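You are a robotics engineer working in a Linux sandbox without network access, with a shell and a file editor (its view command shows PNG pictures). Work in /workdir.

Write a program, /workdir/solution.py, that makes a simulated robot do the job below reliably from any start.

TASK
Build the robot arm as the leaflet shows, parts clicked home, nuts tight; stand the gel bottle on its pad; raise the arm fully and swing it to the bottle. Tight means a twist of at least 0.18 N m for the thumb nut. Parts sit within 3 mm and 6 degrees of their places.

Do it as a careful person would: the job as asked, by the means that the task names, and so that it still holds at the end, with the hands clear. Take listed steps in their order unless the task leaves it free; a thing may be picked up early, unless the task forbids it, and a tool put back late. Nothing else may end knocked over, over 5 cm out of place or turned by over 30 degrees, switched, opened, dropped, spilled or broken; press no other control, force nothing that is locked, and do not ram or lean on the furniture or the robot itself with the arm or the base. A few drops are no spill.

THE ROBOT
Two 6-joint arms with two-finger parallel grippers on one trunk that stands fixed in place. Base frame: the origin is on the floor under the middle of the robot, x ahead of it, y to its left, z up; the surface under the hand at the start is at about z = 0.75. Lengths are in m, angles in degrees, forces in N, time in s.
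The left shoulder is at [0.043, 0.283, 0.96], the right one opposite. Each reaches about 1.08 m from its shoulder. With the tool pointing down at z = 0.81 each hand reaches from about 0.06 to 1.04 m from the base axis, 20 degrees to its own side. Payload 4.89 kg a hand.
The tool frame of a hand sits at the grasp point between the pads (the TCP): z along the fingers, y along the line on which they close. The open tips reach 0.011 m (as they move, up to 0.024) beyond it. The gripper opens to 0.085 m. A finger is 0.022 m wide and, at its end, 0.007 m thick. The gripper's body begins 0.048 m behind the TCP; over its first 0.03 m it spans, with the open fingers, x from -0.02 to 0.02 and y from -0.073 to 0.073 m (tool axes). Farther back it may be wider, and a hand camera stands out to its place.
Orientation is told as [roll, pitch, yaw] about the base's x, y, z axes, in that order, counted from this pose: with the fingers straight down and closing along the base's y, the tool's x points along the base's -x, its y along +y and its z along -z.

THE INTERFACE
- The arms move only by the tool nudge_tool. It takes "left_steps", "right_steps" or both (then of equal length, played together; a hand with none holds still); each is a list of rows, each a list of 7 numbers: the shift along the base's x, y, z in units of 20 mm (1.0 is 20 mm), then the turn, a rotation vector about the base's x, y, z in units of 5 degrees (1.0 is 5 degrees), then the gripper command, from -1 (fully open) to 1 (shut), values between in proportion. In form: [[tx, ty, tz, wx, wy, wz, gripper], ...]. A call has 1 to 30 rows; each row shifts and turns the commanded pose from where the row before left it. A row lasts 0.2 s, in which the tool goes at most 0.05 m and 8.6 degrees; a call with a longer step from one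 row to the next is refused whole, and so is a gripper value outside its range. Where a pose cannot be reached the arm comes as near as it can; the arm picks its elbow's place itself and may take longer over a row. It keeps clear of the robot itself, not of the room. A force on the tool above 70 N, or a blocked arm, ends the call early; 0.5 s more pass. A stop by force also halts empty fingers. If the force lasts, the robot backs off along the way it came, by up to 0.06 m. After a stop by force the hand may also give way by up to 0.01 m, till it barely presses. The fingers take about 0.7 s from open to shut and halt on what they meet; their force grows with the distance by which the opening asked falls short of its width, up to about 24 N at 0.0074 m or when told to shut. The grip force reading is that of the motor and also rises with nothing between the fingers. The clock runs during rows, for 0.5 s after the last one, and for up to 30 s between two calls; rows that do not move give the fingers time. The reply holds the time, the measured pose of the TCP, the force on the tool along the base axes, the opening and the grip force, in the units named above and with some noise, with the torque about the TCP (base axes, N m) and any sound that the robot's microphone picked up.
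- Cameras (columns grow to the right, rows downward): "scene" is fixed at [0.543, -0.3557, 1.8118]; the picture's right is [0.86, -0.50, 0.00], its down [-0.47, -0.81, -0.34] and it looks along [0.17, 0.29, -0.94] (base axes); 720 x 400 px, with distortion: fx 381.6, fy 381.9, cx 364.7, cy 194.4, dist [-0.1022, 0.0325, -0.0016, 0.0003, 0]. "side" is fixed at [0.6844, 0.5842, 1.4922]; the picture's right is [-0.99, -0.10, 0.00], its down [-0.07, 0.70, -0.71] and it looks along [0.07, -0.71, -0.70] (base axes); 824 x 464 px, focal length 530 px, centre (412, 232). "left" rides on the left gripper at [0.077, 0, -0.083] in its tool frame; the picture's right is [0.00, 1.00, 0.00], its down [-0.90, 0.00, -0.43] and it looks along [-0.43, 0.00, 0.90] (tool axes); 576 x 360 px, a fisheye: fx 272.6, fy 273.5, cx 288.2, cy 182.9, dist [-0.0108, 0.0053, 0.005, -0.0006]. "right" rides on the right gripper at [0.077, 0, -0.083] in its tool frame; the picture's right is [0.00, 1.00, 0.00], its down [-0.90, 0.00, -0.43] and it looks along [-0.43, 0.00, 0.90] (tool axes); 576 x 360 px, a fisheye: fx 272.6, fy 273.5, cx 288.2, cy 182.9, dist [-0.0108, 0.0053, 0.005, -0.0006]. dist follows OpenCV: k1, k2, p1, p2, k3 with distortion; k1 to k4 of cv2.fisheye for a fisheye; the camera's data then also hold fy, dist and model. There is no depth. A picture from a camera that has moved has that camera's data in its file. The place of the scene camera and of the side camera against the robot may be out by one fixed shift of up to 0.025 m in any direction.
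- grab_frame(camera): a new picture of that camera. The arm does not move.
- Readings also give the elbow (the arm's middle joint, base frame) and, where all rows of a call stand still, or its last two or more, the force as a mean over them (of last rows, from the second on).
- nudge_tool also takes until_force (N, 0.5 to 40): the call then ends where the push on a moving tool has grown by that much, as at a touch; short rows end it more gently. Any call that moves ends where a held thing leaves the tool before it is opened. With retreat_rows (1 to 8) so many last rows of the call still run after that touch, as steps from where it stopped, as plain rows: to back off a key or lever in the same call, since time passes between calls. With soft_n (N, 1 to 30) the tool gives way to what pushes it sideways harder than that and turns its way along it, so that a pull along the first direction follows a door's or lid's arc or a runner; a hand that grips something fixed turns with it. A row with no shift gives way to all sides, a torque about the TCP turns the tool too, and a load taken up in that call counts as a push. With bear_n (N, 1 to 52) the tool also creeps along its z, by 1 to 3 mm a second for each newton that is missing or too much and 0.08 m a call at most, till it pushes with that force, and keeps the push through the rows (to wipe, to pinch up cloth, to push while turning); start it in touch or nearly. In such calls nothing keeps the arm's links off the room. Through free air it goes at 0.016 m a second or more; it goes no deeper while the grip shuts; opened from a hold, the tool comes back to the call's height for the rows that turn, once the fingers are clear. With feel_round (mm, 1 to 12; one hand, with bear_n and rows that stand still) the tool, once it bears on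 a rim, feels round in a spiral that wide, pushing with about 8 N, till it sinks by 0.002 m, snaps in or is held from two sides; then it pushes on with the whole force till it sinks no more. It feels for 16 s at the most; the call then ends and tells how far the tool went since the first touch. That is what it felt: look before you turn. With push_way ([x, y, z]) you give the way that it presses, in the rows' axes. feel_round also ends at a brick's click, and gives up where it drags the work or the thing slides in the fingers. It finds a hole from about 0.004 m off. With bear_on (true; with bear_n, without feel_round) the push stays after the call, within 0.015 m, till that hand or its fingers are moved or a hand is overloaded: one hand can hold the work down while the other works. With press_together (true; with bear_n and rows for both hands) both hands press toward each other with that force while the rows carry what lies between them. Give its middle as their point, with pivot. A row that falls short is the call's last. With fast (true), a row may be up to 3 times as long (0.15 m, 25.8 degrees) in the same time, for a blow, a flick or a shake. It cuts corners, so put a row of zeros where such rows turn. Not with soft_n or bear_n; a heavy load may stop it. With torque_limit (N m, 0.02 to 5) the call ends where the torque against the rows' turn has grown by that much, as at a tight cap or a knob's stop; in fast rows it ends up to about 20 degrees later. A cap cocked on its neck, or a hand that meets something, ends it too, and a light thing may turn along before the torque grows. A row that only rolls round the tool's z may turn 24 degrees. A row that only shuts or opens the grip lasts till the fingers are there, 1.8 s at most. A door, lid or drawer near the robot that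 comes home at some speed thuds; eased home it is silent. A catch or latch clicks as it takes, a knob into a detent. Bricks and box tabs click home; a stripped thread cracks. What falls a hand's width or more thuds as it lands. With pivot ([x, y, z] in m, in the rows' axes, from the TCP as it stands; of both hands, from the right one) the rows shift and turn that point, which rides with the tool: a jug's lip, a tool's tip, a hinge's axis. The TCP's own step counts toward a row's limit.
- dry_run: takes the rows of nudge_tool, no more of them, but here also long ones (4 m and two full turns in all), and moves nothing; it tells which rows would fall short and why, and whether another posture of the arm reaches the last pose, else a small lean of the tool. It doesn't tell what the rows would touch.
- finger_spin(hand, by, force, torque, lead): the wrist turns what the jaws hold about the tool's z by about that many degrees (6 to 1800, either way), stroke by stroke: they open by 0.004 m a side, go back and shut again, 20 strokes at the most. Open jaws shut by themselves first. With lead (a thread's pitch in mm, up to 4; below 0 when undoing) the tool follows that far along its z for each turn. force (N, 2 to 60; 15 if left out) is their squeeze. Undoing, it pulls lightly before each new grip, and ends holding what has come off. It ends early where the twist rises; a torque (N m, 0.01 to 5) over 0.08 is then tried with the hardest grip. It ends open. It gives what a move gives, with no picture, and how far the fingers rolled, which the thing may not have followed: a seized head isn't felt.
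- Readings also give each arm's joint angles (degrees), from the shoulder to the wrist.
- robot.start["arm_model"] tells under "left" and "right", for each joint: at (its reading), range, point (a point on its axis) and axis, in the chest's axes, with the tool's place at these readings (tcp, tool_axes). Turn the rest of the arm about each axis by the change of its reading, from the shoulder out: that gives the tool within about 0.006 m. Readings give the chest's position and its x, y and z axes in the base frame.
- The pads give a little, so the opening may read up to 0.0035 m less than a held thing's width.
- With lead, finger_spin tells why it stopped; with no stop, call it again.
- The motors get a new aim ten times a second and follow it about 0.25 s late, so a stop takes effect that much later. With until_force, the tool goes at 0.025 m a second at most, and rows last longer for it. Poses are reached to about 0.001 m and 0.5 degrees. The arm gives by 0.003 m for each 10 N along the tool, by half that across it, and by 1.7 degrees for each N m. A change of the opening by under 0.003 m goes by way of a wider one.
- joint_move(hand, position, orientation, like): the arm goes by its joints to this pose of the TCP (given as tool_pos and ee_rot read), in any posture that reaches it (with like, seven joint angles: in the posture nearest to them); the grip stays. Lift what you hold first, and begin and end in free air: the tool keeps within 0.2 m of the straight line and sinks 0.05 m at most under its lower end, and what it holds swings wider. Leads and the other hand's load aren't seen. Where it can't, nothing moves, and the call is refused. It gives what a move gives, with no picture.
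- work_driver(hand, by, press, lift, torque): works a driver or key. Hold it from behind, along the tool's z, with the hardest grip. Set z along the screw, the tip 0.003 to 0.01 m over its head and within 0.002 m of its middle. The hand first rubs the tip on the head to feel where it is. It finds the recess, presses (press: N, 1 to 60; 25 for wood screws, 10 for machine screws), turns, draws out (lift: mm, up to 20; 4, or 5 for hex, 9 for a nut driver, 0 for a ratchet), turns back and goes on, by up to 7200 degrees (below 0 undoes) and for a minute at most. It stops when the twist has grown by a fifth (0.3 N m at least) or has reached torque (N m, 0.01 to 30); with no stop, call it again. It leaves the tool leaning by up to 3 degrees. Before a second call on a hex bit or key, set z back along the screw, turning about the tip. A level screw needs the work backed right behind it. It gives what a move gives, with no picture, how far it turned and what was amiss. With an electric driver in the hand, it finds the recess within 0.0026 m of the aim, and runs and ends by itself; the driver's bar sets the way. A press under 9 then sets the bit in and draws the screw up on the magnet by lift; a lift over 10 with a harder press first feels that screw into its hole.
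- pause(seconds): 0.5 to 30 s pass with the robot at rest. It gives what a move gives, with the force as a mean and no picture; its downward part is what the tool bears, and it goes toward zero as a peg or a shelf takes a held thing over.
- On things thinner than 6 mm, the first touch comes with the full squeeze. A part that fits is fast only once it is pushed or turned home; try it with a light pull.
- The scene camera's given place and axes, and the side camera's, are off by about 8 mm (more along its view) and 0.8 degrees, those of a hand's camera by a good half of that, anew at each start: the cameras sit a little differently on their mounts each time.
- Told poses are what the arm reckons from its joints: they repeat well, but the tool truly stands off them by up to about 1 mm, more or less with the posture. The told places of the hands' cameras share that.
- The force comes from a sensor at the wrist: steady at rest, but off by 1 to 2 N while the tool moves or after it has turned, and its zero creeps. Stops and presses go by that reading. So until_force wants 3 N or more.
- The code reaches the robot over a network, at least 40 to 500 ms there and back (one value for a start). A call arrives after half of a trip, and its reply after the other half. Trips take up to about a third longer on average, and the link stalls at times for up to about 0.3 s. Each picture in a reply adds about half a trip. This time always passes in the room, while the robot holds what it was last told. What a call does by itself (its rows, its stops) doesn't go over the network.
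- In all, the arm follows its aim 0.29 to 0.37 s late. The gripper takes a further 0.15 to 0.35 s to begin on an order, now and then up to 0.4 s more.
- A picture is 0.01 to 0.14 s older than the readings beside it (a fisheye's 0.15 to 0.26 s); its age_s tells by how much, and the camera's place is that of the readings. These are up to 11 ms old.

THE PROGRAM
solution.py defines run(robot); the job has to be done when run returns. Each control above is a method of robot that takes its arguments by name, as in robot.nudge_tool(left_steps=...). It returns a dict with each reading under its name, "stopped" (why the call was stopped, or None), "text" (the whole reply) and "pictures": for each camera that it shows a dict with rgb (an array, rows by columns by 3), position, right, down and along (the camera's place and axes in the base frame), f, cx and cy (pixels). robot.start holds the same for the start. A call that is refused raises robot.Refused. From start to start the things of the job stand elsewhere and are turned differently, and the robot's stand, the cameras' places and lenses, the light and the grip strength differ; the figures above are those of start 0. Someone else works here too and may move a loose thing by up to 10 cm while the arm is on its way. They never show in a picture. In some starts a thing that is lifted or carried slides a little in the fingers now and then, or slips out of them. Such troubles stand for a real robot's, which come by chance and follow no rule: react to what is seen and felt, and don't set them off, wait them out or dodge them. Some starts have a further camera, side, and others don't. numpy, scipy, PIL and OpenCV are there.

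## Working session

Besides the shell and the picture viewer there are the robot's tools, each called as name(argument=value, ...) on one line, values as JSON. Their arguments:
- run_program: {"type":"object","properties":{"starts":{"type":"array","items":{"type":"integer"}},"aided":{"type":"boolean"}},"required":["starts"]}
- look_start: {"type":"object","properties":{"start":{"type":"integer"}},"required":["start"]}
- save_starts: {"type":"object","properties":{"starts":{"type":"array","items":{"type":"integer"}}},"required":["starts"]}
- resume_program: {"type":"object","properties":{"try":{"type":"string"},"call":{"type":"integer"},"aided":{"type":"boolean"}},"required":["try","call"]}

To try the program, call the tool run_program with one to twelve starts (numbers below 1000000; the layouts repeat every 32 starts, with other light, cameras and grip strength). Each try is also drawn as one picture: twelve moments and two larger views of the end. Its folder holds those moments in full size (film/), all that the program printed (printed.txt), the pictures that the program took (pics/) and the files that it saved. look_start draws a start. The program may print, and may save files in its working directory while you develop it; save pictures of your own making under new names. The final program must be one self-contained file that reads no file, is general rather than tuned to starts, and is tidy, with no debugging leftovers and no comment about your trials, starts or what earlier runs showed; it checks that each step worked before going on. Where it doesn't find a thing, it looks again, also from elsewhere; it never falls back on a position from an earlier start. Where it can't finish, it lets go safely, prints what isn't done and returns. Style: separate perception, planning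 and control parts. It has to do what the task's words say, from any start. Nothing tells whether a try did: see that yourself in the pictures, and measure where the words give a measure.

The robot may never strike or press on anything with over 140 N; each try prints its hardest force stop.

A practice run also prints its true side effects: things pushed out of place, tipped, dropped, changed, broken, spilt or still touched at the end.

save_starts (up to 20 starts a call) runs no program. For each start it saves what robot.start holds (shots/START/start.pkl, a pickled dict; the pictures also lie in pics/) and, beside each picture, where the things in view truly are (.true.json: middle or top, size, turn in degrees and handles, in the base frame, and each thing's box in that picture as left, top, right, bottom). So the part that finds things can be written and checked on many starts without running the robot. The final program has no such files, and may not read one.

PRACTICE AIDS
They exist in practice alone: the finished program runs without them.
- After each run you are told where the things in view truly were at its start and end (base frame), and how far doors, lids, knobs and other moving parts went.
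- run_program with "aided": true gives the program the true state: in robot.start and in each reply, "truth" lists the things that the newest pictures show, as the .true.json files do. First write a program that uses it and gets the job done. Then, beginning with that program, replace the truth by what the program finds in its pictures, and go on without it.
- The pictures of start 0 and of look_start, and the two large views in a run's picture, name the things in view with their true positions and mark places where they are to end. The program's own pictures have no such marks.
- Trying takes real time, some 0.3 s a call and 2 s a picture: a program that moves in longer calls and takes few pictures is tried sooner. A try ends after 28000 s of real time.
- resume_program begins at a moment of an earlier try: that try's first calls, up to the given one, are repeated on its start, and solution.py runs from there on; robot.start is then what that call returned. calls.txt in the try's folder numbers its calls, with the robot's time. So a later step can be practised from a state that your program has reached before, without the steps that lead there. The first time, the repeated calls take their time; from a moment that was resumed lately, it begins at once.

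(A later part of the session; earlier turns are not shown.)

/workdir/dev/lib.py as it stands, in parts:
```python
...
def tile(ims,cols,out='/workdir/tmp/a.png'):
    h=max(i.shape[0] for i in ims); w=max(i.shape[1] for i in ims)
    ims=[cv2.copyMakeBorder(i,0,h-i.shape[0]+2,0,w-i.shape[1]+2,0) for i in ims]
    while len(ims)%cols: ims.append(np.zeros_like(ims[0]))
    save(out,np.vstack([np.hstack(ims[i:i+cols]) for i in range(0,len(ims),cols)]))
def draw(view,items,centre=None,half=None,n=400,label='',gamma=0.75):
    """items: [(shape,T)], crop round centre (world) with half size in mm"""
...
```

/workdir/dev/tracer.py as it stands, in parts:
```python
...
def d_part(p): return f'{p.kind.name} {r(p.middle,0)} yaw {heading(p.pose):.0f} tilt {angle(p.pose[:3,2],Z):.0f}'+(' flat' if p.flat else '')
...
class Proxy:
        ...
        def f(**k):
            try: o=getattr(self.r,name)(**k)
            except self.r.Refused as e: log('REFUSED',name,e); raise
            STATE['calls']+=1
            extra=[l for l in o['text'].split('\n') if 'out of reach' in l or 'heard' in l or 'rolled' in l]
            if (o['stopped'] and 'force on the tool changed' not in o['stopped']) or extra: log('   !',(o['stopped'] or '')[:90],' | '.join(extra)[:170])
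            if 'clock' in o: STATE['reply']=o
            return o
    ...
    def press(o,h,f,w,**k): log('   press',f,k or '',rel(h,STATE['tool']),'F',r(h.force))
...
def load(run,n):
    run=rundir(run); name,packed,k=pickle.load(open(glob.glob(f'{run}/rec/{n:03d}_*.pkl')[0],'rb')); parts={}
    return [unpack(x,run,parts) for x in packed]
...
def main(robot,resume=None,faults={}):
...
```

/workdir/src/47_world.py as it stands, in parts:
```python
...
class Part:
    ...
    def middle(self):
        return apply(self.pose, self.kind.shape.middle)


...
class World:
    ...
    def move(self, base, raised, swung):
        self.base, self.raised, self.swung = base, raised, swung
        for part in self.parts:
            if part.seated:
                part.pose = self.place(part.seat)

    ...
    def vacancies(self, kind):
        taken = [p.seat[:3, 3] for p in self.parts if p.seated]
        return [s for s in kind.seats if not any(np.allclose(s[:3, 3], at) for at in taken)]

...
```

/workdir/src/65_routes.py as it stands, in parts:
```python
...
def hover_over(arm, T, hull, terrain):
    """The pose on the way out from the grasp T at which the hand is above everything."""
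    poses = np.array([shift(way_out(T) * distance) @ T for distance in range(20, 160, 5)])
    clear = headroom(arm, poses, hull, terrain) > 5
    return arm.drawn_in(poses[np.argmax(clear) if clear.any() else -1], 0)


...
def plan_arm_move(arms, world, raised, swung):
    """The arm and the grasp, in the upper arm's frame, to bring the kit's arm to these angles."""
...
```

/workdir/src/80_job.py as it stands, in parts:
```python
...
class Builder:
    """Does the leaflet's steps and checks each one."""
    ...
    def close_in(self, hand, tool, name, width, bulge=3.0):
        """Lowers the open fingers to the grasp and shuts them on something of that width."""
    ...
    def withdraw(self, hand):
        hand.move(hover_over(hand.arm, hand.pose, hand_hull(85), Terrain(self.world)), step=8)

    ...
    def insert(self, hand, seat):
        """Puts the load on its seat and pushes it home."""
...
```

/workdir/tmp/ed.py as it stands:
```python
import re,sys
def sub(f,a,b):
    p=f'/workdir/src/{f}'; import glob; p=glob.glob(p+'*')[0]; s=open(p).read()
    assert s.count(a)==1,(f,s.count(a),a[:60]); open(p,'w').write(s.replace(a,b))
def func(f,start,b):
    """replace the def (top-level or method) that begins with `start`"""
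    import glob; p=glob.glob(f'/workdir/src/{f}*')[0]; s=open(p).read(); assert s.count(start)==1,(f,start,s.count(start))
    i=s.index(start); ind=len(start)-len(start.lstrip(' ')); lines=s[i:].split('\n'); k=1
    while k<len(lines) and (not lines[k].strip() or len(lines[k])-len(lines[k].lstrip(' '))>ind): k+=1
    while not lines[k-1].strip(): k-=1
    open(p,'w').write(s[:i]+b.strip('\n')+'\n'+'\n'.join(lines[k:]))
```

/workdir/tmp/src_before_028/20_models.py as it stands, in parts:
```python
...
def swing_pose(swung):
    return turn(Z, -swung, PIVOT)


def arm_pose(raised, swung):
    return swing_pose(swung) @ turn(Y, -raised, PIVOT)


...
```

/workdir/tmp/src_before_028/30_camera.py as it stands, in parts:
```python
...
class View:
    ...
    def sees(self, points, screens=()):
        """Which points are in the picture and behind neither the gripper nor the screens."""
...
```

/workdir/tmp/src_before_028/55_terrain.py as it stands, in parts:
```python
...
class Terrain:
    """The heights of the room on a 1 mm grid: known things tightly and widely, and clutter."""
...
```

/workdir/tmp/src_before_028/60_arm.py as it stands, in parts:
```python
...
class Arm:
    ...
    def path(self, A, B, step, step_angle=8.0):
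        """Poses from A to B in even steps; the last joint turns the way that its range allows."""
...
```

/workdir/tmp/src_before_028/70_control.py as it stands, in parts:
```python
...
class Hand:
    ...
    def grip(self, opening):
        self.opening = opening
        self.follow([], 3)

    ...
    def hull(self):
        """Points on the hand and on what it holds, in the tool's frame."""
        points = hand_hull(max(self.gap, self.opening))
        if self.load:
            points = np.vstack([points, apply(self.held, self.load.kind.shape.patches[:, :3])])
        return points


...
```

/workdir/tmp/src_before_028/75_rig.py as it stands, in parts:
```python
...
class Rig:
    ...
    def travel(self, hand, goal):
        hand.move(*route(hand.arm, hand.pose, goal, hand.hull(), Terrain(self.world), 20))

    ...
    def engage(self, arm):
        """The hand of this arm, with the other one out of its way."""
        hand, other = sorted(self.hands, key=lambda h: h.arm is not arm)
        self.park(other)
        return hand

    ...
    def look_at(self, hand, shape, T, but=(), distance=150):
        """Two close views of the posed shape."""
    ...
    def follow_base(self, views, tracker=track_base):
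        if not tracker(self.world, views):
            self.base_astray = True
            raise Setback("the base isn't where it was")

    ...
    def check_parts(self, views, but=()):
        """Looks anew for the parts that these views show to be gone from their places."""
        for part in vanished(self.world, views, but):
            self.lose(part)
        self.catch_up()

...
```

resume_program(try="030_start60", call=445)

```text
start 60: the program ran to its end; ended at 1476 s after 29 calls; force stops 0; side effects: none; picture: runs/032_start60/film.png
truly, at the start (base frame, m): arm base middle [0.82, -0.09, 0.796], turned -90.0 degrees; teal forearm middle [0.659, -0.383, 0.76], turned -116.0 degrees; hand gel bottle middle [0.787, -0.367, 0.794], turned -49.0 degrees; blue cell middle [0.625, 0.18, 0.769], turned -77.0 degrees; blue cell middle [0.759, 0.22, 0.769], turned -91.0 degrees; battery cover middle [0.959, 0.185, 0.766], turned -94.0 degrees; orange shoulder motor middle [0.831, 0.195, 0.797], turned -114.0 degrees; brass counterweight middle [0.742, 0.326, 0.759], turned -103.0 degrees; thumb nut middle [0.654, 0.309, 0.757], turned -100.0 degrees; thumb nut middle [0.805, 0.333, 0.757], turned 61.0 degrees; cream wrist motor middle [0.696, 0.041, 0.779], turned -178.0 degrees; orange gripper block middle [0.78, 0.132, 0.77], turned 124.0 degrees; jaw middle [0.72, 0.144, 0.766], turned -89.0 degrees; jaw middle [0.701, 0.302, 0.764], turned -84.0 degrees; rechargeable battery middle [0.887, 0.365, 0.778], turned 58.0 degrees; rechargeable battery middle [0.887, 0.401, 0.778], turned 21.0 degrees
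truly, at the end (base frame, m): arm base middle [0.819, -0.09, 0.796], turned -90.0 degrees; teal forearm middle [0.814, -0.084, 0.888], turned -114.0 degrees; hand gel bottle middle [0.753, -0.218, 0.816], turned 78.0 degrees; battery cover middle [0.754, -0.01, 0.786], turned 90.0 degrees; orange shoulder motor middle [0.893, -0.007, 0.82], turned -114.0 degrees; brass counterweight middle [0.875, 0.05, 0.818], turned -115.0 degrees; thumb nut middle [0.821, -0.069, 0.89], turned 120.0 degrees; thumb nut middle [0.84, -0.026, 0.868], turned -7.0 degrees; cream wrist motor middle [0.809, -0.097, 0.918], turned -115.0 degrees; orange gripper block middle [0.792, -0.136, 0.928], turned 66.0 degrees; jaw middle [0.765, -0.14, 0.945], turned -114.0 degrees; jaw middle [0.806, -0.159, 0.945], turned -115.0 degrees
truly, parts that move: blue press top turns from 0 (shut) to 20 (open) degrees: 0 at the start, 0 to 0 on the way, 0 at the end; upper arm turns from 0 (shut) to 25 (open) degrees: -0 at the start, -0 to 25 on the way, 25 at the end; arm turntable turns from 0 (shut) to 24 (open) degrees: 0.3 at the start, 0.3 to 24 on the way, 24 at the end
474 The arm is built, raised and swung.
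```

```bash
cd /workdir && cut -c1-170 runs/032_start60/log.txt
```

```text
  0 cwd /workdir/runs/032_start60 [0.7545, -0.2187, 0.8606]
445 === pose_arm (25.0, 24.0)
445 grasp right [44.1 37 89.4] 12.000000000539135 [85, 60, 26, 15]
447    feel False [-0.1 0 0.4 -0.2 0 -0.1] F [-0.2 0.6 0.6]
448    grip 27.9
449 5 [0.1 -0.3 -0.8] [0.3 0 -0.1] F [-0.2 -0.7 -3.5] 27.900000000000002
450 10 [0 -0.4 -0.8] [0.3 0.1 -0.1] F [-0.2 0.8 -4.6] 27.900000000000002
451 15 [0.2 -0.5 -1.4] [0.5 0.1 -0.2] F [-0.8 1.7 -4] 27.900000000000002
452 18 [0.2 -0.7 -1.1] [0.4 0.1 -0.1] F [0.1 2.7 -4.7] 27.900000000000002
453 20 [0.3 -0.7 -1.1] [0.4 0.2 -0.1] F [-1.5 1 -2.9] 27.900000000000002
454 21 [0.2 -0.7 -1] [0.3 0.1 -0.1] F [-0.4 0.6 -3.4] 27.900000000000002
455 22 [0 -0.8 -0.9] [0.3 0.2 -0.2] F [-1.6 0.5 -3.9] 27.900000000000002
456 23 [0 -0.8 -1.1] [0.3 0.2 -0.2] F [-1.5 2.1 -3.4] 27.900000000000002
457 24 [0.1 -1.1 -1.2] [0.3 0.2 -0.2] F [-0.6 1.8 -4.7] 27.900000000000002
458 25 [-0.5 -0.8 -1.2] [0.3 0.2 -0.3] F [-0.8 1.8 -4.6] 27.900000000000002
459    !  heard: click
459 26 [0.2 -1.3 -1.6] [0.5 0.2 -0.1] F [-0.7 0.7 -7] 27.900000000000002
460 27 [0.2 -2.4 -3.5] [0.5 0.1 -0.2] F [-1.2 -1.9 -9.9] 27.900000000000002
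461 28 [0.8 -3.4 -5.3] [0.3 0.2 0] F [-2.7 -5.7 -12.5] 27.900000000000002
462 29 [0.7 -4.2 -7.3] [0.4 0.3 -0.2] F [-0.9 -6 -15.3] 27.900000000000002
463    press 3  [856.7 -106.9 908.4 118.4 -118.1 17] F [-1.6 -5.6 -2.9]
463 p3 [0.7 2.2 0.6] F [-1.6 -5.6 -2.9]
464 swing 4 F [-1.5 -7.3 -3.2]
465 swing 8 F [-3.1 -5.5 -1.4]
466 swing 16 F [-1.9 -3.8 -1.9]
467 swing 22 F [-2.5 -5.4 -1.2]
468 swing 23 F [-2.8 -5.7 -1.9]
469 swing 24 F [4.4 -6.2 -2.2]
470 swing 25 F [7.8 -8.2 -2.8]
471 swing 26 F [9.5 -9.2 -2.5]
474 SAY The arm is built, raised and swung.
474 END t=89 cpu=1 mem=119
```

```bash
cd /workdir && cat > tmp/e32.py <<'EOF'
import sys; sys.path.insert(0,'/workdir/tmp')
from ed import *
func('80','    def pose_arm(','''
    def pose_arm(self, raised, swung):
        """True if the kit's arm is seen to stand at these angles; otherwise moves it there."""
        world, rig = self.world, self.rig
        hand = rig.engage(plan_arm_move(rig.arms, world, raised, swung)[0])
        lever = world.base @ arm_pose(world.raised, world.swung)
        views = rig.look_at(hand, LEVER, lever, world.parts, 220)
        rig.follow_base(views, read_joints)
        rig.check_parts(views)
        if raised and world.vacancies(BOTTLE):
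            return False
        if abs(world.raised - raised) < 0.9 and abs(world.swung - swung) < 1.5:
            return True
        self.move_arm(raised, swung)
        return False

    def move_arm(self, raised, swung):
        """Takes the kit's arm up or down till it bears on its stop, then swings it."""
        world = self.world
        arm, grasp = plan_arm_move(self.rig.arms, world, raised, swung)
        levers = [world.base @ arm_pose(at, world.swung)
                  for at in np.linspace(world.raised, raised, 14)]
        hand = self.rig.engage(arm)
        hand.opening = 48.0
        self.rig.travel(hand, hover_over(arm, levers[0] @ grasp, hand.hull(), Terrain(world)))
        self.close_in(hand, levers[0] @ grasp, "the kit's arm", 30)
        hand.move(*(lever @ grasp for lever in levers), step=3)
        for force in (10, 10, 3):
            hand.press(force, levers[-1][:3, 2] * (1 if raised else -1))
        held = inv(world.base @ swing_pose(world.swung)) @ hand.pose
        hand.move(*(world.base @ swing_pose(at) @ held
                    for at in np.linspace(world.swung, swung, 14)), step=3)
        hand.grip(48.0)
        world.move(world.base, raised, swung)
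        self.withdraw(hand)
''')
EOF
python tmp/e32.py; cat > solution.py <<'EOF'
import os; os.environ['OMP_NUM_THREADS']='1'
import sys; sys.path.insert(0,'/workdir/dev')
import tracer
def run(robot): tracer.main(robot,resume=('030_start60',445))
EOF
```

```text
(no output)
```

resume_program(try="030_start60", call=445)

```text
start 60: the program ran to its end; ended at 1478 s after 19 calls; force stops 0; side effects: none; picture: runs/033_start60/film.png
truly, at the start (base frame, m): arm base middle [0.82, -0.09, 0.796], turned -90.0 degrees; teal forearm middle [0.659, -0.383, 0.76], turned -116.0 degrees; hand gel bottle middle [0.787, -0.367, 0.794], turned -49.0 degrees; blue cell middle [0.625, 0.18, 0.769], turned -77.0 degrees; blue cell middle [0.759, 0.22, 0.769], turned -91.0 degrees; battery cover middle [0.959, 0.185, 0.766], turned -94.0 degrees; orange shoulder motor middle [0.831, 0.195, 0.797], turned -114.0 degrees; brass counterweight middle [0.742, 0.326, 0.759], turned -103.0 degrees; thumb nut middle [0.654, 0.309, 0.757], turned -100.0 degrees; thumb nut middle [0.805, 0.333, 0.757], turned 61.0 degrees; cream wrist motor middle [0.696, 0.041, 0.779], turned -178.0 degrees; orange gripper block middle [0.78, 0.132, 0.77], turned 124.0 degrees; jaw middle [0.72, 0.144, 0.766], turned -89.0 degrees; jaw middle [0.701, 0.302, 0.764], turned -84.0 degrees; rechargeable battery middle [0.887, 0.365, 0.778], turned 58.0 degrees; rechargeable battery middle [0.887, 0.401, 0.778], turned 21.0 degrees
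truly, at the end (base frame, m): arm base middle [0.82, -0.09, 0.796], turned -90.0 degrees; teal forearm middle [0.816, -0.085, 0.888], turned -113.0 degrees; hand gel bottle middle [0.755, -0.218, 0.816], turned 79.0 degrees; battery cover middle [0.755, -0.01, 0.786], turned 90.0 degrees; orange shoulder motor middle [0.893, -0.006, 0.82], turned -113.0 degrees; brass counterweight middle [0.875, 0.051, 0.818], turned -115.0 degrees; thumb nut middle [0.822, -0.069, 0.89], turned 121.0 degrees; thumb nut middle [0.841, -0.026, 0.868], turned -6.0 degrees; cream wrist motor middle [0.81, -0.098, 0.918], turned -114.0 degrees; orange gripper block middle [0.794, -0.136, 0.928], turned 67.0 degrees; jaw middle [0.767, -0.141, 0.945], turned -113.0 degrees; jaw middle [0.808, -0.159, 0.945], turned -114.0 degrees
truly, parts that move: blue press top turns from 0 (shut) to 20 (open) degrees: 0 at the start, 0 to 0 on the way, 0 at the end; upper arm turns from 0 (shut) to 25 (open) degrees: -0 at the start, -0 to 25 on the way, 24.9 at the end; arm turntable turns from 0 (shut) to 24 (open) degrees: 0.3 at the start, 0.3 to 24 on the way, 24 at the end
464 The arm is built, raised and swung.
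```

```bash
cd /workdir && cut -c1-170 runs/033_start60/log.txt
```

```text
  0 cwd /workdir/runs/033_start60 [0.7545, -0.2187, 0.8606]
445 === pose_arm (25.0, 24.0)
449 #2 track_base True [0.5 0.3 -0.4 0.1] joints -0.0 -0.2 
449 #3 track_base True [0 0 -0.1 0] joints 0.0 -0.2 
449 #1 read_joints True [0.5 0.3 -0.5 0.1] joints 0.0 -0.2 
449 #4 vanished [] 
451    feel False [-0.6 -0.9 0 -0.2 0.1 -0.4] F [0 -0.8 -0.3]
452    grip 27.9
453    !  heard: click
454    press 10  [856.2 -110.3 907.8 120.1 -120 13.8] F [-2.1 -4.9 -5.9]
455    press 10  [856.1 -110.3 907.8 120.1 -120 13.8] F [-1.2 -4.6 -8.9]
456    press 3  [856.1 -110.3 907.8 120.2 -120 13.7] F [-2.2 -0.3 -1.1]
459 === pose_arm (25.0, 24.0)
463 #6 track_base True [-0.2 -0.1 0.4 -0.1] joints 25.1 23.7 
463 #7 track_base True [0 0 0.1 0] joints 25.0 23.7 
463 #5 read_joints True [-0.3 -0.1 0.5 -0.1] joints 25.0 23.7 
463 #8 vanished [] 
464 SAY The arm is built, raised and swung.
464 END t=78 cpu=4 mem=147
```

```bash
cd /workdir && sed -i 's/for force in (10, 10, 3):/for force in (10, 3):/' src/80_job.py && cat > solution.py <<'EOF'
import os; os.environ['OMP_NUM_THREADS']='1'
import sys; sys.path.insert(0,'/workdir/dev')
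import tracer
def run(robot):
    tracer.Builder.remaining=lambda b,f=tracer.Builder.remaining:[s for s in f(b) if 'cell' in s[0] or 'cover' in s[0]]
    tracer.main(robot,resume=('030_start60',87))
EOF
```

```text
(no output)
```

resume_program(try="030_start60", call=87)

```text
start 60: the program ran to its end; ended at 342 s after 52 calls; force stops 0; side effects: none; picture: runs/034_start60/film.png
truly, at the start (base frame, m): arm base middle [0.82, -0.09, 0.796], turned -90.0 degrees; teal forearm middle [0.659, -0.383, 0.76], turned -116.0 degrees; hand gel bottle middle [0.787, -0.367, 0.794], turned -49.0 degrees; blue cell middle [0.625, 0.18, 0.769], turned -77.0 degrees; blue cell middle [0.759, 0.22, 0.769], turned -91.0 degrees; battery cover middle [0.959, 0.185, 0.766], turned -94.0 degrees; orange shoulder motor middle [0.831, 0.195, 0.797], turned -114.0 degrees; brass counterweight middle [0.742, 0.326, 0.759], turned -103.0 degrees; thumb nut middle [0.654, 0.309, 0.757], turned -100.0 degrees; thumb nut middle [0.805, 0.333, 0.757], turned 61.0 degrees; cream wrist motor middle [0.696, 0.041, 0.779], turned -178.0 degrees; orange gripper block middle [0.78, 0.132, 0.77], turned 124.0 degrees; jaw middle [0.72, 0.144, 0.766], turned -89.0 degrees; jaw middle [0.701, 0.302, 0.764], turned -84.0 degrees; rechargeable battery middle [0.887, 0.365, 0.778], turned 58.0 degrees; rechargeable battery middle [0.887, 0.401, 0.778], turned 21.0 degrees
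truly, at the end (base frame, m): arm base middle [0.82, -0.09, 0.796], turned -90.0 degrees; teal forearm middle [0.659, -0.383, 0.76], turned -116.0 degrees; hand gel bottle middle [0.787, -0.367, 0.794], turned -49.0 degrees; blue cell middle [0.755, 0.027, 0.786], turned -90.0 degrees; blue cell middle [0.755, -0.047, 0.786], turned -90.0 degrees; battery cover middle [0.755, -0.01, 0.786], turned -90.0 degrees; orange shoulder motor middle [0.831, 0.195, 0.797], turned -114.0 degrees; brass counterweight middle [0.742, 0.326, 0.759], turned -103.0 degrees; thumb nut middle [0.654, 0.309, 0.757], turned -100.0 degrees; thumb nut middle [0.805, 0.333, 0.757], turned 61.0 degrees; cream wrist motor middle [0.696, 0.041, 0.779], turned -178.0 degrees; orange gripper block middle [0.78, 0.132, 0.77], turned 124.0 degrees; jaw middle [0.72, 0.144, 0.766], turned -89.0 degrees; jaw middle [0.701, 0.302, 0.764], turned -84.0 degrees
truly, parts that move: blue press top turns from 0 (shut) to 20 (open) degrees: 0 at the start, 0 to 0 on the way, 0 at the end; upper arm turns from 0 (shut) to 25 (open) degrees: -0 at the start, -0 to -0 on the way, -0 at the end; arm turntable turns from 0 (shut) to 24 (open) degrees: 0 at the start, 0 to 0 on the way, 0 at the end; test button slides from 0 (shut) to 2 (open) mm: -0 at the start, -0 to -0 on the way, -0 at the end
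139 The arm is built, raised and swung.
```

```bash
cd /workdir && cut -c1-170 runs/034_start60/log.txt | grep -v "feel\|grip\|vanished"
```

```text
  0 cwd /workdir/runs/034_start60 [0.4317, -0.559, 1.1202]
 87 === battery cover t=189 clock=212
 87 #1 plan_transfer left w27 lean 30/60 cost 10.9 slack 23/433 STOP [673 404 827] 3s
 91 #2 examine True battery cover [960 186 766] yaw -94 tilt 90 flat moved 0.6 merit 0.79 3s
 91 #4 plan_transfer left w27 lean 30/60 cost 11.9 slack 10/433 STOP [673 404 827] 
 93 #5 correction [0.1 -1.4 0.3 0 0 0] merit 0.81 
113    carried gap 26.4
116 === battery cover t=276 clock=283
116 #6 plan_transfer left w32 lean 75/15 cost 3.1 slack 82/139 seat [-80 -65 12] 
121 #7 examine True battery cover [678 394 827] yaw -127 tilt 90 flat moved 2.7 merit 0.82 3s
121 #9 plan_transfer left w32 lean 75/15 cost 3.1 slack 81/139 seat [-80 -65 12] 
123 #10 correction [-0.2 0.2 0.1 -0.1 0 1.3] merit 0.80 
128    carried gap 32.5
130 #11 fit_held [0.3 0.1 -0.1 0 -0.4 0.1] merit 0.61 
130 #12 track_base True [-0.6 -0.1 -0.4 0] joints -0.4 -0.7 
130 #13 sight_seat [0 0 0 0 0 0] 
131    above [-0.4 -0.6 31.3 -0.2 -0.4 -0.2]
132    ! stopped in row 11 (left hand): the force on the tool changed by as much as was asked; the  heard: snap
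133    press 8  [0.3 -1.4 -0.8 -0.3 0 -0.1] F [0.6 0.3 7.2]
134    press 3  [0.3 -1.4 -0.8 -0.3 0 -0.2] F [1.5 -0.1 2.1]
138 #14 track_base True [0.6 0.8 0.2 0.2] joints 0.0 -0.1 
138 #15 misfit 1.0 
139 SAY The arm is built, raised and swung.
139 END t=341 cpu=14 mem=192
```

```bash
cd /workdir && cat > solution.py <<'EOF'
import os; os.environ['OMP_NUM_THREADS']='1'
import sys; sys.path.insert(0,'/workdir/dev')
import tracer
def run(robot): tracer.main(robot)
EOF
cp solution.py tmp/wrapper.py; cp -r src tmp/src_before_035; df -h /workdir | tail -1
```

```text
/dev/vda        252G  5.6G   76G   7% /
```

run_program(starts=[64,65,66,70,71,72])

```text
start 64: the program ran to its end; ended at 1278 s after 401 calls; force stops 0; side effects: none; picture: runs/035_start64/film.png
truly, at the start (base frame, m): arm base middle [0.887, -0.215, 0.796], turned -84.0 degrees; teal forearm middle [0.727, -0.52, 0.76], turned -19.0 degrees; hand gel bottle middle [0.811, -0.445, 0.794], turned -7.0 degrees; blue cell middle [0.717, 0.135, 0.769], turned -90.0 degrees; blue cell middle [0.853, 0.018, 0.769], turned 82.0 degrees; battery cover middle [0.921, 0.077, 0.773], turned -99.0 degrees; orange shoulder motor middle [0.707, 0.237, 0.787], turned 21.0 degrees; brass counterweight middle [0.659, -0.052, 0.759], turned -178.0 degrees; thumb nut middle [0.657, 0.174, 0.757], turned 29.0 degrees; thumb nut middle [0.847, 0.235, 0.757], turned -116.0 degrees; cream wrist motor middle [0.792, 0.17, 0.779], turned -173.0 degrees; orange gripper block middle [0.782, 0.093, 0.77], turned 164.0 degrees; jaw middle [0.723, -0.156, 0.766], turned 74.0 degrees; jaw middle [0.655, -0.154, 0.756], turned -83.0 degrees; blue press top middle [0.811, -0.445, 0.85], turned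 to 0.0 degrees (shut 0.0, open 20.0); gel bottle cap middle [0.811, -0.445, 0.836], turned -7.0 degrees
truly, at the end (base frame, m): arm base middle [0.887, -0.215, 0.796], turned -84.0 degrees; teal forearm middle [0.882, -0.211, 0.888], turned -107.0 degrees; hand gel bottle middle [0.835, -0.349, 0.816], turned -83.0 degrees; blue cell middle [0.81, -0.105, 0.785], turned -84.0 degrees; blue cell middle [0.818, -0.179, 0.785], turned -84.0 degrees; battery cover middle [0.814, -0.142, 0.786], turned -84.0 degrees; orange shoulder motor middle [0.951, -0.124, 0.82], turned -108.0 degrees; brass counterweight middle [0.927, -0.069, 0.818], turned -107.0 degrees; thumb nut middle [0.887, -0.194, 0.89], turned 2.0 degrees; thumb nut middle [0.901, -0.149, 0.868], turned -152.0 degrees; cream wrist motor middle [0.878, -0.224, 0.918], turned -108.0 degrees; orange gripper block middle [0.866, -0.264, 0.928], turned 73.0 degrees; jaw middle [0.84, -0.272, 0.945], turned -108.0 degrees; jaw middle [0.883, -0.286, 0.945], turned -107.0 degrees
truly, parts that move: blue press top turns from 0 (shut) to 20 (open) degrees: 0 at the start, 0 to 0 on the way, 0 at the end; upper arm turns from 0 (shut) to 25 (open) degrees: -0 at the start, -0 to 25 on the way, 24.9 at the end; arm turntable turns from 0 (shut) to 24 (open) degrees: 0 at the start, 0 to 24 on the way, 24 at the end
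401 The arm is built, raised and swung.

start 65: the program ran to its end; ended at 1219 s after 775 calls; force stops 0; side effects: ar cell on the floor; picture: runs/035_start65/film.png
truly, at the start (base frame, m): arm base middle [0.797, -0.2, 0.795], turned -96.0 degrees; teal forearm middle [0.581, -0.314, 0.77], turned -91.0 degrees; hand gel bottle middle [0.783, -0.476, 0.794], turned 81.0 degrees; blue cell middle [0.749, 0.277, 0.759], turned 118.0 degrees; blue cell middle [0.6, 0.273, 0.759], turned 156.0 degrees; battery cover middle [0.868, 0.15, 0.773], turned -36.0 degrees; orange shoulder motor middle [0.693, 0.042, 0.797], turned 174.0 degrees; brass counterweight middle [0.679, 0.26, 0.763], turned -61.0 degrees; thumb nut middle [0.77, 0.12, 0.767], turned 0.0 degrees; thumb nut middle [0.576, 0.208, 0.767], turned 20.0 degrees; cream wrist motor middle [0.751, 0.025, 0.779], turned 26.0 degrees; orange gripper block middle [0.71, 0.103, 0.77], turned -123.0 degrees; jaw middle [0.625, -0.014, 0.766], turned -123.0 degrees; jaw middle [0.58, 0.144, 0.766], turned -67.0 degrees; upper arm middle [0.841, -0.137, 0.82], turned to -0.0 degrees (shut 0.0, open 25.0); blue press top middle [0.783, -0.476, 0.85], turned to 0.0 degrees (shut 0.0, open 20.0)
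truly, at the end (base frame, m): arm base middle [0.797, -0.2, 0.795], turned -96.0 degrees; teal forearm middle [0.581, -0.314, 0.77], turned -91.0 degrees; hand gel bottle middle [0.783, -0.476, 0.794], turned 81.0 degrees; blue cell middle [0.744, -0.077, 0.785], turned -96.0 degrees; blue cell middle [0.151, 0.545, 0.009], turned -45.0 degrees; battery cover middle [0.868, 0.15, 0.773], turned -36.0 degrees; orange shoulder motor middle [0.693, 0.042, 0.797], turned 174.0 degrees; brass counterweight middle [0.679, 0.26, 0.763], turned -61.0 degrees; thumb nut middle [0.77, 0.12, 0.767], turned 0.0 degrees; thumb nut middle [0.576, 0.208, 0.767], turned 20.0 degrees; cream wrist motor middle [0.751, 0.025, 0.779], turned 26.0 degrees; orange gripper block middle [0.71, 0.103, 0.77], turned -123.0 degrees; jaw middle [0.625, -0.014, 0.766], turned -123.0 degrees; jaw middle [0.58, 0.144, 0.766], turned -67.0 degrees
truly, parts that move: upper arm turns from 0 (shut) to 25 (open) degrees: -0 at the start, -0 to -0 on the way, -0 at the end; blue press top turns from 0 (shut) to 20 (open) degrees: 0 at the start, 0 to 0 on the way, 0 at the end; arm turntable turns from 0 (shut) to 24 (open) degrees: 0 at the start, 0 to 0 on the way, -0 at the end
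38 Setback: the cell isn't where it was
165 Setback: no loose cell is to be seen
197 Setback: no loose cell is to be seen
229 Setback: no loose cell is to be seen
261 Setback: no loose cell is to be seen
293 Setback: no loose cell is to be seen
325 Setback: no loose cell is to be seen
357 Setback: no loose cell is to be seen
389 Setback: no loose cell is to be seen
421 Setback: no loose cell is to be seen
453 Setback: no loose cell is to be seen
485 Setback: no loose cell is to be seen
517 Setback: no loose cell is to be seen
549 Setback: no loose cell is to be seen
581 Setback: no loose cell is to be seen
613 Setback: no loose cell is to be seen
645 Setback: no loose cell is to be seen
677 Setback: no loose cell is to be seen
709 Setback: no loose cell is to be seen
741 Setback: no loose cell is to be seen
773 Setback: no loose cell is to be seen
775 Not done: fit a cell; fit the battery cover; fit the counterweight; fit the shoulder motor; fit the forearm; fit a thumb nut; fit the gripper block; fit the wrist motor; fit a jaw; fit the gel bottle; raise and swing the arm

start 66: the program ran to its end; ended at 1209 s after 404 calls; force stops 0; side effects: none; picture: runs/035_start66/film.png
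truly, at the start (base frame, m): arm base middle [0.711, -0.198, 0.796], turned -91.0 degrees; teal forearm middle [0.537, -0.256, 0.774], turned -59.0 degrees; hand gel bottle middle [0.563, -0.427, 0.794], turned -145.0 degrees; blue cell middle [0.689, 0.08, 0.769], turned 175.0 degrees; blue cell middle [0.561, 0.039, 0.769], turned -91.0 degrees; battery cover middle [0.782, 0.086, 0.773], turned -91.0 degrees; orange shoulder motor middle [0.686, 0.165, 0.797], turned 64.0 degrees; brass counterweight middle [0.522, -0.046, 0.769], turned 61.0 degrees; thumb nut middle [0.637, 0.148, 0.767], turned -91.0 degrees; thumb nut middle [0.508, 0.051, 0.761], turned -146.0 degrees; cream wrist motor middle [0.54, 0.198, 0.774], turned 128.0 degrees; orange gripper block middle [0.705, 0.023, 0.77], turned 100.0 degrees; jaw middle [0.677, 0.246, 0.756], turned 169.0 degrees; jaw middle [0.617, 0.076, 0.766], turned -88.0 degrees; blue press top middle [0.563, -0.427, 0.85], turned to 0.0 degrees (shut 0.0, open 20.0); gel bottle cap middle [0.563, -0.427, 0.836], turned -145.0 degrees
truly, at the end (base frame, m): arm base middle [0.711, -0.198, 0.796], turned -91.0 degrees; teal forearm middle [0.707, -0.193, 0.888], turned -114.0 degrees; hand gel bottle middle [0.645, -0.324, 0.816], turned 89.0 degrees; blue cell middle [0.647, -0.155, 0.785], turned -90.0 degrees; blue cell middle [0.647, -0.081, 0.785], turned -91.0 degrees; battery cover middle [0.647, -0.118, 0.786], turned -91.0 degrees; orange shoulder motor middle [0.786, -0.116, 0.82], turned 65.0 degrees; brass counterweight middle [0.768, -0.059, 0.818], turned 65.0 degrees; thumb nut middle [0.733, -0.135, 0.868], turned -174.0 degrees; thumb nut middle [0.713, -0.177, 0.89], turned 160.0 degrees;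 cream wrist motor middle [0.701, -0.206, 0.918], turned -114.0 degrees; orange gripper block middle [0.684, -0.244, 0.928], turned 66.0 degrees; jaw middle [0.658, -0.249, 0.945], turned -114.0 degrees; jaw middle [0.699, -0.267, 0.945], turned -114.0 degrees; blue press top middle [0.645, -0.324, 0.872], turned to 0.0 degrees (shut 0.0, open 20.0); gel bottle cap middle [0.645, -0.324, 0.858], turned 89.0 degrees
truly, parts that move: blue press top turns from 0 (shut) to 20 (open) degrees: 0 at the start, 0 to 0 on the way, 0 at the end; upper arm turns from 0 (shut) to 25 (open) degrees: -0 at the start, -0 to 25 on the way, 25 at the end; battery tester lid turns from 0 (shut) to 125 (open) degrees: -0 at the start, -0 to -0 on the way, -0 at the end; test button slides from 0 (shut) to 2 (open) mm: -0 at the start, -0 to -0 on the way, -0 at the end; arm turntable turns from 0 (shut) to 24 (open) degrees: -0 at the start, -0 to 24 on the way, 24 at the end
404 The arm is built, raised and swung.

start 70: the program ran to its end; ended at 1138 s after 364 calls; force stops 0; side effects: none; picture: runs/035_start70/film.png
truly, at the start (base frame, m): arm base middle [0.77, -0.24, 0.796], turned -90.0 degrees; teal forearm middle [0.617, -0.308, 0.777], turned -90.0 degrees; hand gel bottle middle [0.689, -0.559, 0.794], turned -171.0 degrees; blue cell middle [0.692, 0.16, 0.765], turned 67.0 degrees; blue cell middle [0.651, 0.169, 0.759], turned 180.0 degrees; battery cover middle [0.837, 0.045, 0.773], turned -90.0 degrees; orange shoulder motor middle [0.648, -0.007, 0.797], turned -174.0 degrees; brass counterweight middle [0.759, -0.034, 0.769], turned 76.0 degrees; thumb nut middle [0.695, 0.069, 0.767], turned 31.0 degrees; thumb nut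 middle [0.573, 0.166, 0.757], turned 104.0 degrees; cream wrist motor middle [0.598, -0.161, 0.779], turned 98.0 degrees; orange gripper block middle [0.747, 0.038, 0.77], turned 4.0 degrees; jaw middle [0.594, -0.073, 0.766], turned 2.0 degrees; jaw middle [0.553, -0.165, 0.756], turned 88.0 degrees; rechargeable battery middle [0.837, 0.251, 0.778], turned 21.0 degrees; rechargeable battery middle [0.837, 0.215, 0.778], turned 58.0 degrees
truly, at the end (base frame, m): arm base middle [0.77, -0.24, 0.796], turned -90.0 degrees; teal forearm middle [0.766, -0.235, 0.888], turned -113.0 degrees; hand gel bottle middle [0.705, -0.367, 0.816], turned 92.0 degrees; blue cell middle [0.705, -0.197, 0.785], turned -91.0 degrees; blue cell middle [0.705, -0.123, 0.785], turned -90.0 degrees; battery cover middle [0.705, -0.16, 0.786], turned -90.0 degrees; orange shoulder motor middle [0.844, -0.156, 0.82], turned 66.0 degrees; brass counterweight middle [0.825, -0.1, 0.818], turned 66.0 degrees; thumb nut middle [0.791, -0.176, 0.868], turned -44.0 degrees; thumb nut middle [0.772, -0.219, 0.89], turned -28.0 degrees; cream wrist motor middle [0.76, -0.248, 0.917], turned -114.0 degrees; orange gripper block middle [0.744, -0.287, 0.927], turned -113.0 degrees; jaw middle [0.717, -0.292, 0.944], turned -113.0 degrees; jaw middle [0.759, -0.31, 0.944], turned -113.0 degrees; blue press top middle [0.705, -0.367, 0.872], turned to 0.0 degrees (shut 0.0, open 20.0); gel bottle cap middle [0.705, -0.367, 0.858], turned 92.0 degrees
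truly, parts that move: blue press top turns from 0 (shut) to 20 (open) degrees: 0 at the start, 0 to 0 on the way, 0 at the end; upper arm turns from 0 (shut) to 25 (open) degrees: -0 at the start, -0 to 24.9 on the way, 24.7 at the end; arm turntable turns from 0 (shut) to 24 (open) degrees: 0 at the start, 0 to 24 on the way, 24 at the end
364 The arm is built, raised and swung.

start 71: the program ran to its end; ended at 1334 s after 427 calls; force stops 0; side effects: none; picture: runs/035_start71/film.png
truly, at the start (base frame, m): arm base middle [0.772, -0.202, 0.796], turned -90.0 degrees; teal forearm middle [0.618, -0.269, 0.777], turned -90.0 degrees; hand gel bottle middle [0.719, -0.572, 0.794], turned -56.0 degrees; blue cell middle [0.627, -0.105, 0.769], turned -39.0 degrees; blue cell middle [0.756, 0.145, 0.769], turned -61.0 degrees; battery cover middle [0.874, 0.141, 0.773], turned 1.0 degrees; orange shoulder motor middle [0.672, 0.148, 0.797], turned -17.0 degrees; brass counterweight middle [0.665, 0.005, 0.769], turned 56.0 degrees; thumb nut middle [0.612, 0.238, 0.757], turned -153.0 degrees; thumb nut middle [0.695, 0.065, 0.767], turned 176.0 degrees; cream wrist motor middle [0.739, 0.071, 0.779], turned 120.0 degrees; orange gripper block middle [0.773, 0.246, 0.76], turned -114.0 degrees; jaw middle [0.551, -0.121, 0.756], turned -99.0 degrees; jaw middle [0.576, 0.011, 0.766], turned 103.0 degrees; blue press top middle [0.719, -0.572, 0.85], turned to 0.0 degrees (shut 0.0, open 20.0); gel bottle cap middle [0.719, -0.572, 0.836], turned -56.0 degrees
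truly, at the end (base frame, m): arm base middle [0.772, -0.202, 0.796], turned -90.0 degrees; teal forearm middle [0.767, -0.197, 0.888], turned -113.0 degrees; hand gel bottle middle [0.705, -0.33, 0.816], turned -83.0 degrees; blue cell middle [0.707, -0.159, 0.785], turned -90.0 degrees; blue cell middle [0.707, -0.085, 0.785], turned -90.0 degrees; battery cover middle [0.707, -0.122, 0.786], turned -90.0 degrees; orange shoulder motor middle [0.846, -0.119, 0.82], turned -114.0 degrees; brass counterweight middle [0.828, -0.062, 0.818], turned 66.0 degrees; thumb nut middle [0.774, -0.181, 0.89], turned 135.0 degrees; thumb nut middle [0.793, -0.138, 0.868], turned 121.0 degrees; cream wrist motor middle [0.762, -0.211, 0.918], turned -114.0 degrees; orange gripper block middle [0.745, -0.249, 0.928], turned -114.0 degrees; jaw middle [0.76, -0.272, 0.945], turned -114.0 degrees; jaw middle [0.718, -0.254, 0.945], turned -114.0 degrees; blue press top middle [0.705, -0.33, 0.872], turned to 0.0 degrees (shut 0.0, open 20.0); gel bottle cap middle [0.705, -0.33, 0.858], turned -83.0 degrees
truly, parts that move: blue press top turns from 0 (shut) to 20 (open) degrees: 0 at the start, 0 to 0 on the way, 0 at the end; upper arm turns from 0 (shut) to 25 (open) degrees: -0 at the start, -0 to 25 on the way, 24.9 at the end; arm turntable turns from 0 (shut) to 24 (open) degrees: 0 at the start, 0 to 24 on the way, 24 at the end
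86 Setback: the cell doesn't sit in the fingers as it should
427 The arm is built, raised and swung.

start 72: the program ran to its end; ended at 1310 s after 390 calls; force stops 0; side effects: none; picture: runs/035_start72/film.png
truly, at the start (base frame, m): arm base middle [0.669, -0.205, 0.796], turned -89.0 degrees; teal forearm middle [0.512, -0.297, 0.777], turned 78.0 degrees; hand gel bottle middle [0.605, -0.461, 0.794], turned -37.0 degrees; blue cell middle [0.48, 0.107, 0.769], turned -94.0 degrees; blue cell middle [0.489, -0.163, 0.769], turned -98.0 degrees; battery cover middle [0.733, 0.08, 0.773], turned -89.0 degrees; orange shoulder motor middle [0.649, 0.222, 0.768], turned -105.0 degrees; brass counterweight middle [0.658, 0.101, 0.769], turned 56.0 degrees; thumb nut middle [0.502, -0.104, 0.767], turned 86.0 degrees; thumb nut middle [0.679, 0.023, 0.767], turned 43.0 degrees; cream wrist motor middle [0.509, -0.048, 0.779], turned 14.0 degrees; orange gripper block middle [0.588, 0.019, 0.77], turned -89.0 degrees; jaw middle [0.45, -0.023, 0.756], turned 107.0 degrees; jaw middle [0.679, 0.188, 0.764], turned -105.0 degrees; upper arm middle [0.705, -0.138, 0.82], turned to -0.0 degrees (shut 0.0, open 25.0); blue press top middle [0.605, -0.461, 0.85], turned to 0.0 degrees (shut 0.0, open 20.0)
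truly, at the end (base frame, m): arm base middle [0.669, -0.205, 0.796], turned -89.0 degrees; teal forearm middle [0.664, -0.199, 0.888], turned -113.0 degrees; hand gel bottle middle [0.604, -0.333, 0.816], turned -96.0 degrees; blue cell middle [0.603, -0.163, 0.785], turned -89.0 degrees; blue cell middle [0.602, -0.089, 0.785], turned -89.0 degrees; battery cover middle [0.603, -0.126, 0.786], turned -89.0 degrees; orange shoulder motor middle [0.741, -0.12, 0.82], turned -113.0 degrees; brass counterweight middle [0.722, -0.064, 0.818], turned -113.0 degrees; thumb nut middle [0.689, -0.141, 0.868], turned 47.0 degrees; thumb nut middle [0.67, -0.184, 0.89], turned -21.0 degrees; cream wrist motor middle [0.659, -0.212, 0.918], turned 67.0 degrees; orange gripper block middle [0.642, -0.251, 0.928], turned -113.0 degrees; jaw middle [0.616, -0.256, 0.945], turned -114.0 degrees; jaw middle [0.657, -0.274, 0.945], turned -113.0 degrees; blue press top middle [0.604, -0.333, 0.872], turned to 0.0 degrees (shut 0.0, open 20.0); gel bottle cap middle [0.604, -0.333, 0.858], turned -96.0 degrees
truly, parts that move: upper arm turns from 0 (shut) to 25 (open) degrees: -0 at the start, -0 to 25 on the way, 25 at the end; blue press top turns from 0 (shut) to 20 (open) degrees: 0 at the start, 0 to 0 on the way, 0 at the end; battery tester lid turns from 0 (shut) to 125 (open) degrees: -0 at the start, -0 to -0 on the way, -0 at the end; battery charger lid turns from 0 (shut) to 125 (open) degrees: -0 at the start, -0 to -0 on the way, -0 at the end; arm turntable turns from 0 (shut) to 24 (open) degrees: 0 at the start, 0 to 23.9 on the way, 23.9 at the end
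390 The arm is built, raised and swung.
```

```bash
cd /workdir && python tmp/brief.py 035 | grep -v "^[0-9]* forea$" | grep "<\|##\|NONE\|GONE\|FR\|p14\|m0\|m\.[45]\|F70\|REACH\|THUD\|24.0" | cut -c1-260
```

```text
## 035_start64
98 count #34 t0f m.87 rw30 15/15 c3 touch9 p8:7 SNAP p11FR:-1 p3:-1 mis0.7
160 0) #53joints True 0.1 1.1 #58 t0f m.01 rw28 0/0 c1 touch6 p8:3 p11:3 p14FR:0 p3:0 mis2.8 mis0.6
191 nut #71 t0f m.78 rw24 0/0 c2 touch7 p8:5 spinF spinF spinT mis0.9
213 nut #81 t0f m.86 lw24 0/0 c6 STOP touch3
229 nut #86 t0f m.80 rw24 0/1 c2 touch7 p8:5 spinF spinF spinT mis0.4
383 24.0) #146joints True 0.3 0.7 CLICK p10:69 p3:68
396 24.0) #150joints True 25.1 23.4 <401 The arm is built, raised and swung.> <401 END t=2080 cpu=110 mem=481>
## 035_start65
32 cell THUD #4 t0f m0.35 <38 Setback: the cell isn't where it was> #6find ['cell']   #7find ['cell']  4s
134 cell #19find ['cell']  4s <165 Setback: no loose cell is to be seen>
165 cell #20find ['cell']  4s <197 Setback: no loose cell is to be seen>
197 cell #21find ['cell']  4s <229 Setback: no loose cell is to be seen>
229 cell #22find ['cell']  4s <261 Setback: no loose cell is to be seen>
261 cell #23find ['cell']  4s <293 Setback: no loose cell is to be seen>
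293 cell #24find ['cell']  4s <325 Setback: no loose cell is to be seen>
325 cell #25find ['cell']  4s <357 Setback: no loose cell is to be seen>
357 cell #26find ['cell']  4s <389 Setback: no loose cell is to be seen>
389 cell #27find ['cell']  4s <421 Setback: no loose cell is to be seen>
421 cell #28find ['cell']  4s <453 Setback: no loose cell is to be seen>
453 cell #29find ['cell']  3s <485 Setback: no loose cell is to be seen>
485 cell #30find ['cell']  3s <517 Setback: no loose cell is to be seen>
517 cell #31find ['cell']  3s <549 Setback: no loose cell is to be seen>
549 cell #32find ['cell']  3s <581 Setback: no loose cell is to be seen>
581 cell #33find ['cell']  3s <613 Setback: no loose cell is to be seen>
613 cell #34find ['cell']  4s <645 Setback: no loose cell is to be seen>
645 cell #35find ['cell']  4s <677 Setback: no loose cell is to be seen>
677 cell #36find ['cell']  3s <709 Setback: no loose cell is to be seen>
709 cell #37find ['cell']  4s <741 Setback: no loose cell is to be seen>
741 cell #38find ['cell']  4s <773 Setback: no loose cell is to be seen> <775 Not done: fit a cell; fit the battery cover; fit the counterweight; fit the shoulder> <775 END t=1978 cpu=135 mem=478>
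## 035_start66
178 nut #69 t0f m.78 rw24 0/0 c1 touch14 p8:6 spinF spinF spinT mis0.3
215 nut #84 t0f m.87 rw24 0/0 c1 touch14 p8:6 spinF spinF spinT mis0.5
386 24.0) #149joints True 0.2 -0.4 CLICK p10:66 p3:66
399 24.0) #153joints True 25.3 23.5 <404 The arm is built, raised and swung.> <404 END t=2051 cpu=118 mem=488>
## 035_start70
53 cell #14 t12 m.99 lw18 12/0 c2 touch15 p8:6 SNAP p11FR:1 p3:1 mis0.8
177 nut #69 t0f m.80 rw24 0/0 c1 #73held [-0.2 0.3 -0.3 0 0 0] merit 0.23 touch7 p8:5 spinF spinF spinT mis0.4
199 nut #79 t0f m.84 rw24 0/0 c1 #83held [-0.2 0.2 -0.4 0 -0.2 0] merit 0.31 touch14 p8:6 spinF spinF spinT mis0.5
346 24.0) #139joints True 0.2 0.2 CLICK p10:67 p3:67
359 24.0) #143joints True 25.0 23.3 <364 The arm is built, raised and swung.> <364 END t=1913 cpu=112 mem=491>
## 035_start71
32 cell #4 t0f m.98 rw18 0/0 c1 touch14 p8:10 p11FR:2 p14FR:2 SNAP p20:-1 p3:-1 mis0.9
56 cell #14 t0f m.47 moved41.7 rw18 30/30 c5 touch15 p8:11 p11FR:4 p14FR:-0 p20:-1 p26:-1 p3:-1 #21held NONE <86 Setback: the cell doesn't sit in the fingers as it should> touch6
240 nut #85 t0f m.78 rw24 0/0 c1 touch8 p8:6 spinF spinF spinT mis0.3
262 nut #95 t0f m.79 rw24 0/1 c1 touch7 p8:5 spinF spinF spinT mis0.5
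409 24.0) #155joints True 0.1 -0.3 CLICK p10:66 p3:66
422 24.0) #159joints True 25.1 23.5 <427 The arm is built, raised and swung.> <427 END t=2154 cpu=116 mem=479>
## 035_start72
188 nut #74 t0f m.65 rw24 0/0 c1 touch8 p8:6 spinF spinF spinT mis0.3
210 nut #84 t0f m.77 rw24 0/0 c1 touch6 p8:4 spinF spinF spinT mis0.4
372 24.0) #149joints True -0.1 -0.3 CLICK p10:66 p3:66
385 24.0) #153joints True 25.1 23.6 <390 The arm is built, raised and swung.> <390 END t=2153 cpu=127 mem=473>
```

```bash
cd /workdir && head -16 runs/035_start65/log.txt | cut -c1-200; sed -n 30,42p runs/035_start65/calls.txt; ls runs/035_start65/film | head -20; awk '($1>=56 && $1<=112)' runs/035_start71/log.txt | cut -c1-160 | grep -v "track_base\|sight"; cat > tmp/v.py <<'EOF'
import sys; sys.path.insert(0,'/workdir/dev')
from tracer import *
part,views,world=load('035_start65',4)[:3]
print(d_part(part),world.front)
a=load('035_start65',1)
ims=[draw(v,[(part.kind.shape,part.pose)],None,None,576,f'{v.num}') for v in [v for v in a[1] if v.sees(part.middle[None])[0]][:2]+views]
tile(ims,2)
EOF
OMP_NUM_THREADS=1 python tmp/v.py
```

```text
  0 cwd /workdir/runs/035_start65 [0.6351, -0.2355, 1.0277]
 25 calibrate [-1.55 1.91 -4.76 0.31 0.1 -0.24] [797 -199.3 759.7 0.2 0.3 -95.8] 0.62
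 32 calibrate [3.51 1.93 -11.24 -0.14 -0.23 0.02] [797.2 -198.4 760.1 0.3 0.1 -95.8] 0.55
 32 #1 find_parts missing []  23s
 32 === cell t=144 clock=58
 32 #2 plan_transfer left w18 lean 0/0 cost 0.9 slack 367/75 seat [-117 -65 16] 
 32 #3 plan_transfer left w18 lean 0/0 cost 0.9 slack 221/75 seat [-117 -65 16] 
 35    !  heard: thud
 38 #4 examine False cell [601 273 760] yaw 155 tilt 0 flat moved 0.0 merit -0.35 
 38 SAY Setback: the cell isn't where it was
 47 #5 track_base True [1 0.3 -0.3 0] joints -0.3 -0.2 
 47 #6 find_parts missing ['cell']  
 78 #7 find_parts missing ['cell']  4s
 78 === cell t=315 clock=169
110 #8 find_parts missing ['cell']  4s
110 #9 plan_transfer left w18 lean 0/0 cost 0.9 slack 221/74 seat [-117 -65 16] 
30 54.5 s grab_frame
31 58.1 s nudge_tool
32 58.4 s grab_frame
33 91.0 s nudge_tool
34 98.0 s nudge_tool
35 99.0 s nudge_tool
36 99.3 s grab_frame
37 106.2 s nudge_tool
38 106.5 s grab_frame
39 108.7 s nudge_tool
40 113.0 s nudge_tool
41 113.3 s grab_frame
42 117.8 s nudge_tool
00_0s.png
01_46s.png
02_106s.png
03_161s.png
04_230s.png
05_289s.png
06_411s.png
07_517s.png
08_717s.png
09_988s.png
10_1098s.png
11_1219s.png
 56 #12 misfit 0.9 
 56 === cell t=244 clock=127
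 56 #13 plan_transfer left w18 lean 0/0 cost 0.8 slack 175/100 seat [-117 -65 16] 
 62 #14 examine True cell [758 104 770] yaw 118 tilt 0 flat moved 41.7 merit 0.47 
 62 #15 vanished [] 
 62 #16 plan_transfer right w18 lean 30/30 cost 4.8 slack 22/249 seat [-117 -65 16] 
 66 #17 correction [-1.2 -0.8 0 0 0 0.4] merit 0.55 
 68    feel False [0.2 0.2 -0.1 -0.2 0 0.3] F [-0.5 -0.3 -0.1]
 69    grip 17.8
 72    carried gap 17.8
 73    feel False [-0.5 -1.4 0.5 0.1 0.2 0.3] F [-0.3 -0.7 -0.2]
 74 #18 fit_held [0 0.4 -0.3 0 0 0] merit 0.59 
 75    above [-0.1 0.5 21 -0.2 -0.2 -0.2]
 76    feel True [-0.1 0.3 14.9 -0.1 -0.2 -0.2] F [0 0.6 0.1]
 77    press 8  [0.1 -0.1 11.2 0.4 -0.3 -0.2] F [-0.5 -0.3 6.2]
 78    ! stopped in row 4 (right hand): it sank and bears again, or is held from two sides; the com 
 78    press 11 {'feel_round': 4} [-3.8 0.9 4.5 0.7 -0.4 -0.8] F [0.3 0.3 -0.6]
 79    press 14 {'feel_round': 4} [3.2 -0.4 -0.4 3 -0.3 -2.7] F [-4.7 1.5 6.3]
 80    press 20  [3.6 -0.9 -0.7 3.3 -0.5 -2.6] F [-7.8 0.2 19.4]
 81    press 26  [3.3 -1.1 -1.2 3.6 -0.7 -2.6] F [-6.8 0 25]
 82    press 3  [3 -1.3 -0.8 2.7 -0.4 -3] F [-1.5 0 2.9]
 84    carried gap 17.5
 85    feel False [0.6 0.5 -1 -0.1 0.1 0.1] F [-0.2 0.2 -0.1]
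 86 #21 fit_held NONE 
 86 SAY Setback: the cell doesn't sit in the fingers as it should
 88    carried gap 17.5
 89    feel True [1.2 -1.3 5.9 0 0.2 -0.2] F [0.6 0.1 1.5]
 92 === cell t=445 clock=243
 92 #22 plan_transfer right w18 lean 30/30 cost 4.6 slack 23/249 seat [-117 -65 16] 
 96 #23 examine True cell [768 85 770] yaw -61 tilt 0 flat moved 21.0 merit 0.86 
 96 #24 vanished [] 
 96 #25 plan_transfer left w64 lean 0/0 cost 5.8 slack 141/78 STOP [808 28 760] 
100 #26 correction [1.1 0.6 -0.1 0 0 0.2] merit 0.91 
102    feel False [0.4 0.4 -0.7 0.3 -0.1 0.2] F [-0.1 -0.3 -0.6]
103    grip 65.1
105    carried gap 65.1
106    feel True [0.1 -0.3 3.4 0.2 -0.1 0.3] F [0.3 0.2 1.1]
108 === cell t=493 clock=284
108 #27 plan_transfer right w18 lean 0/0 cost 0.7 slack 50/194 seat [-117 -65 16] 
cell [601 273 760] yaw 155 tilt 0 flat 572.0190329444856
```

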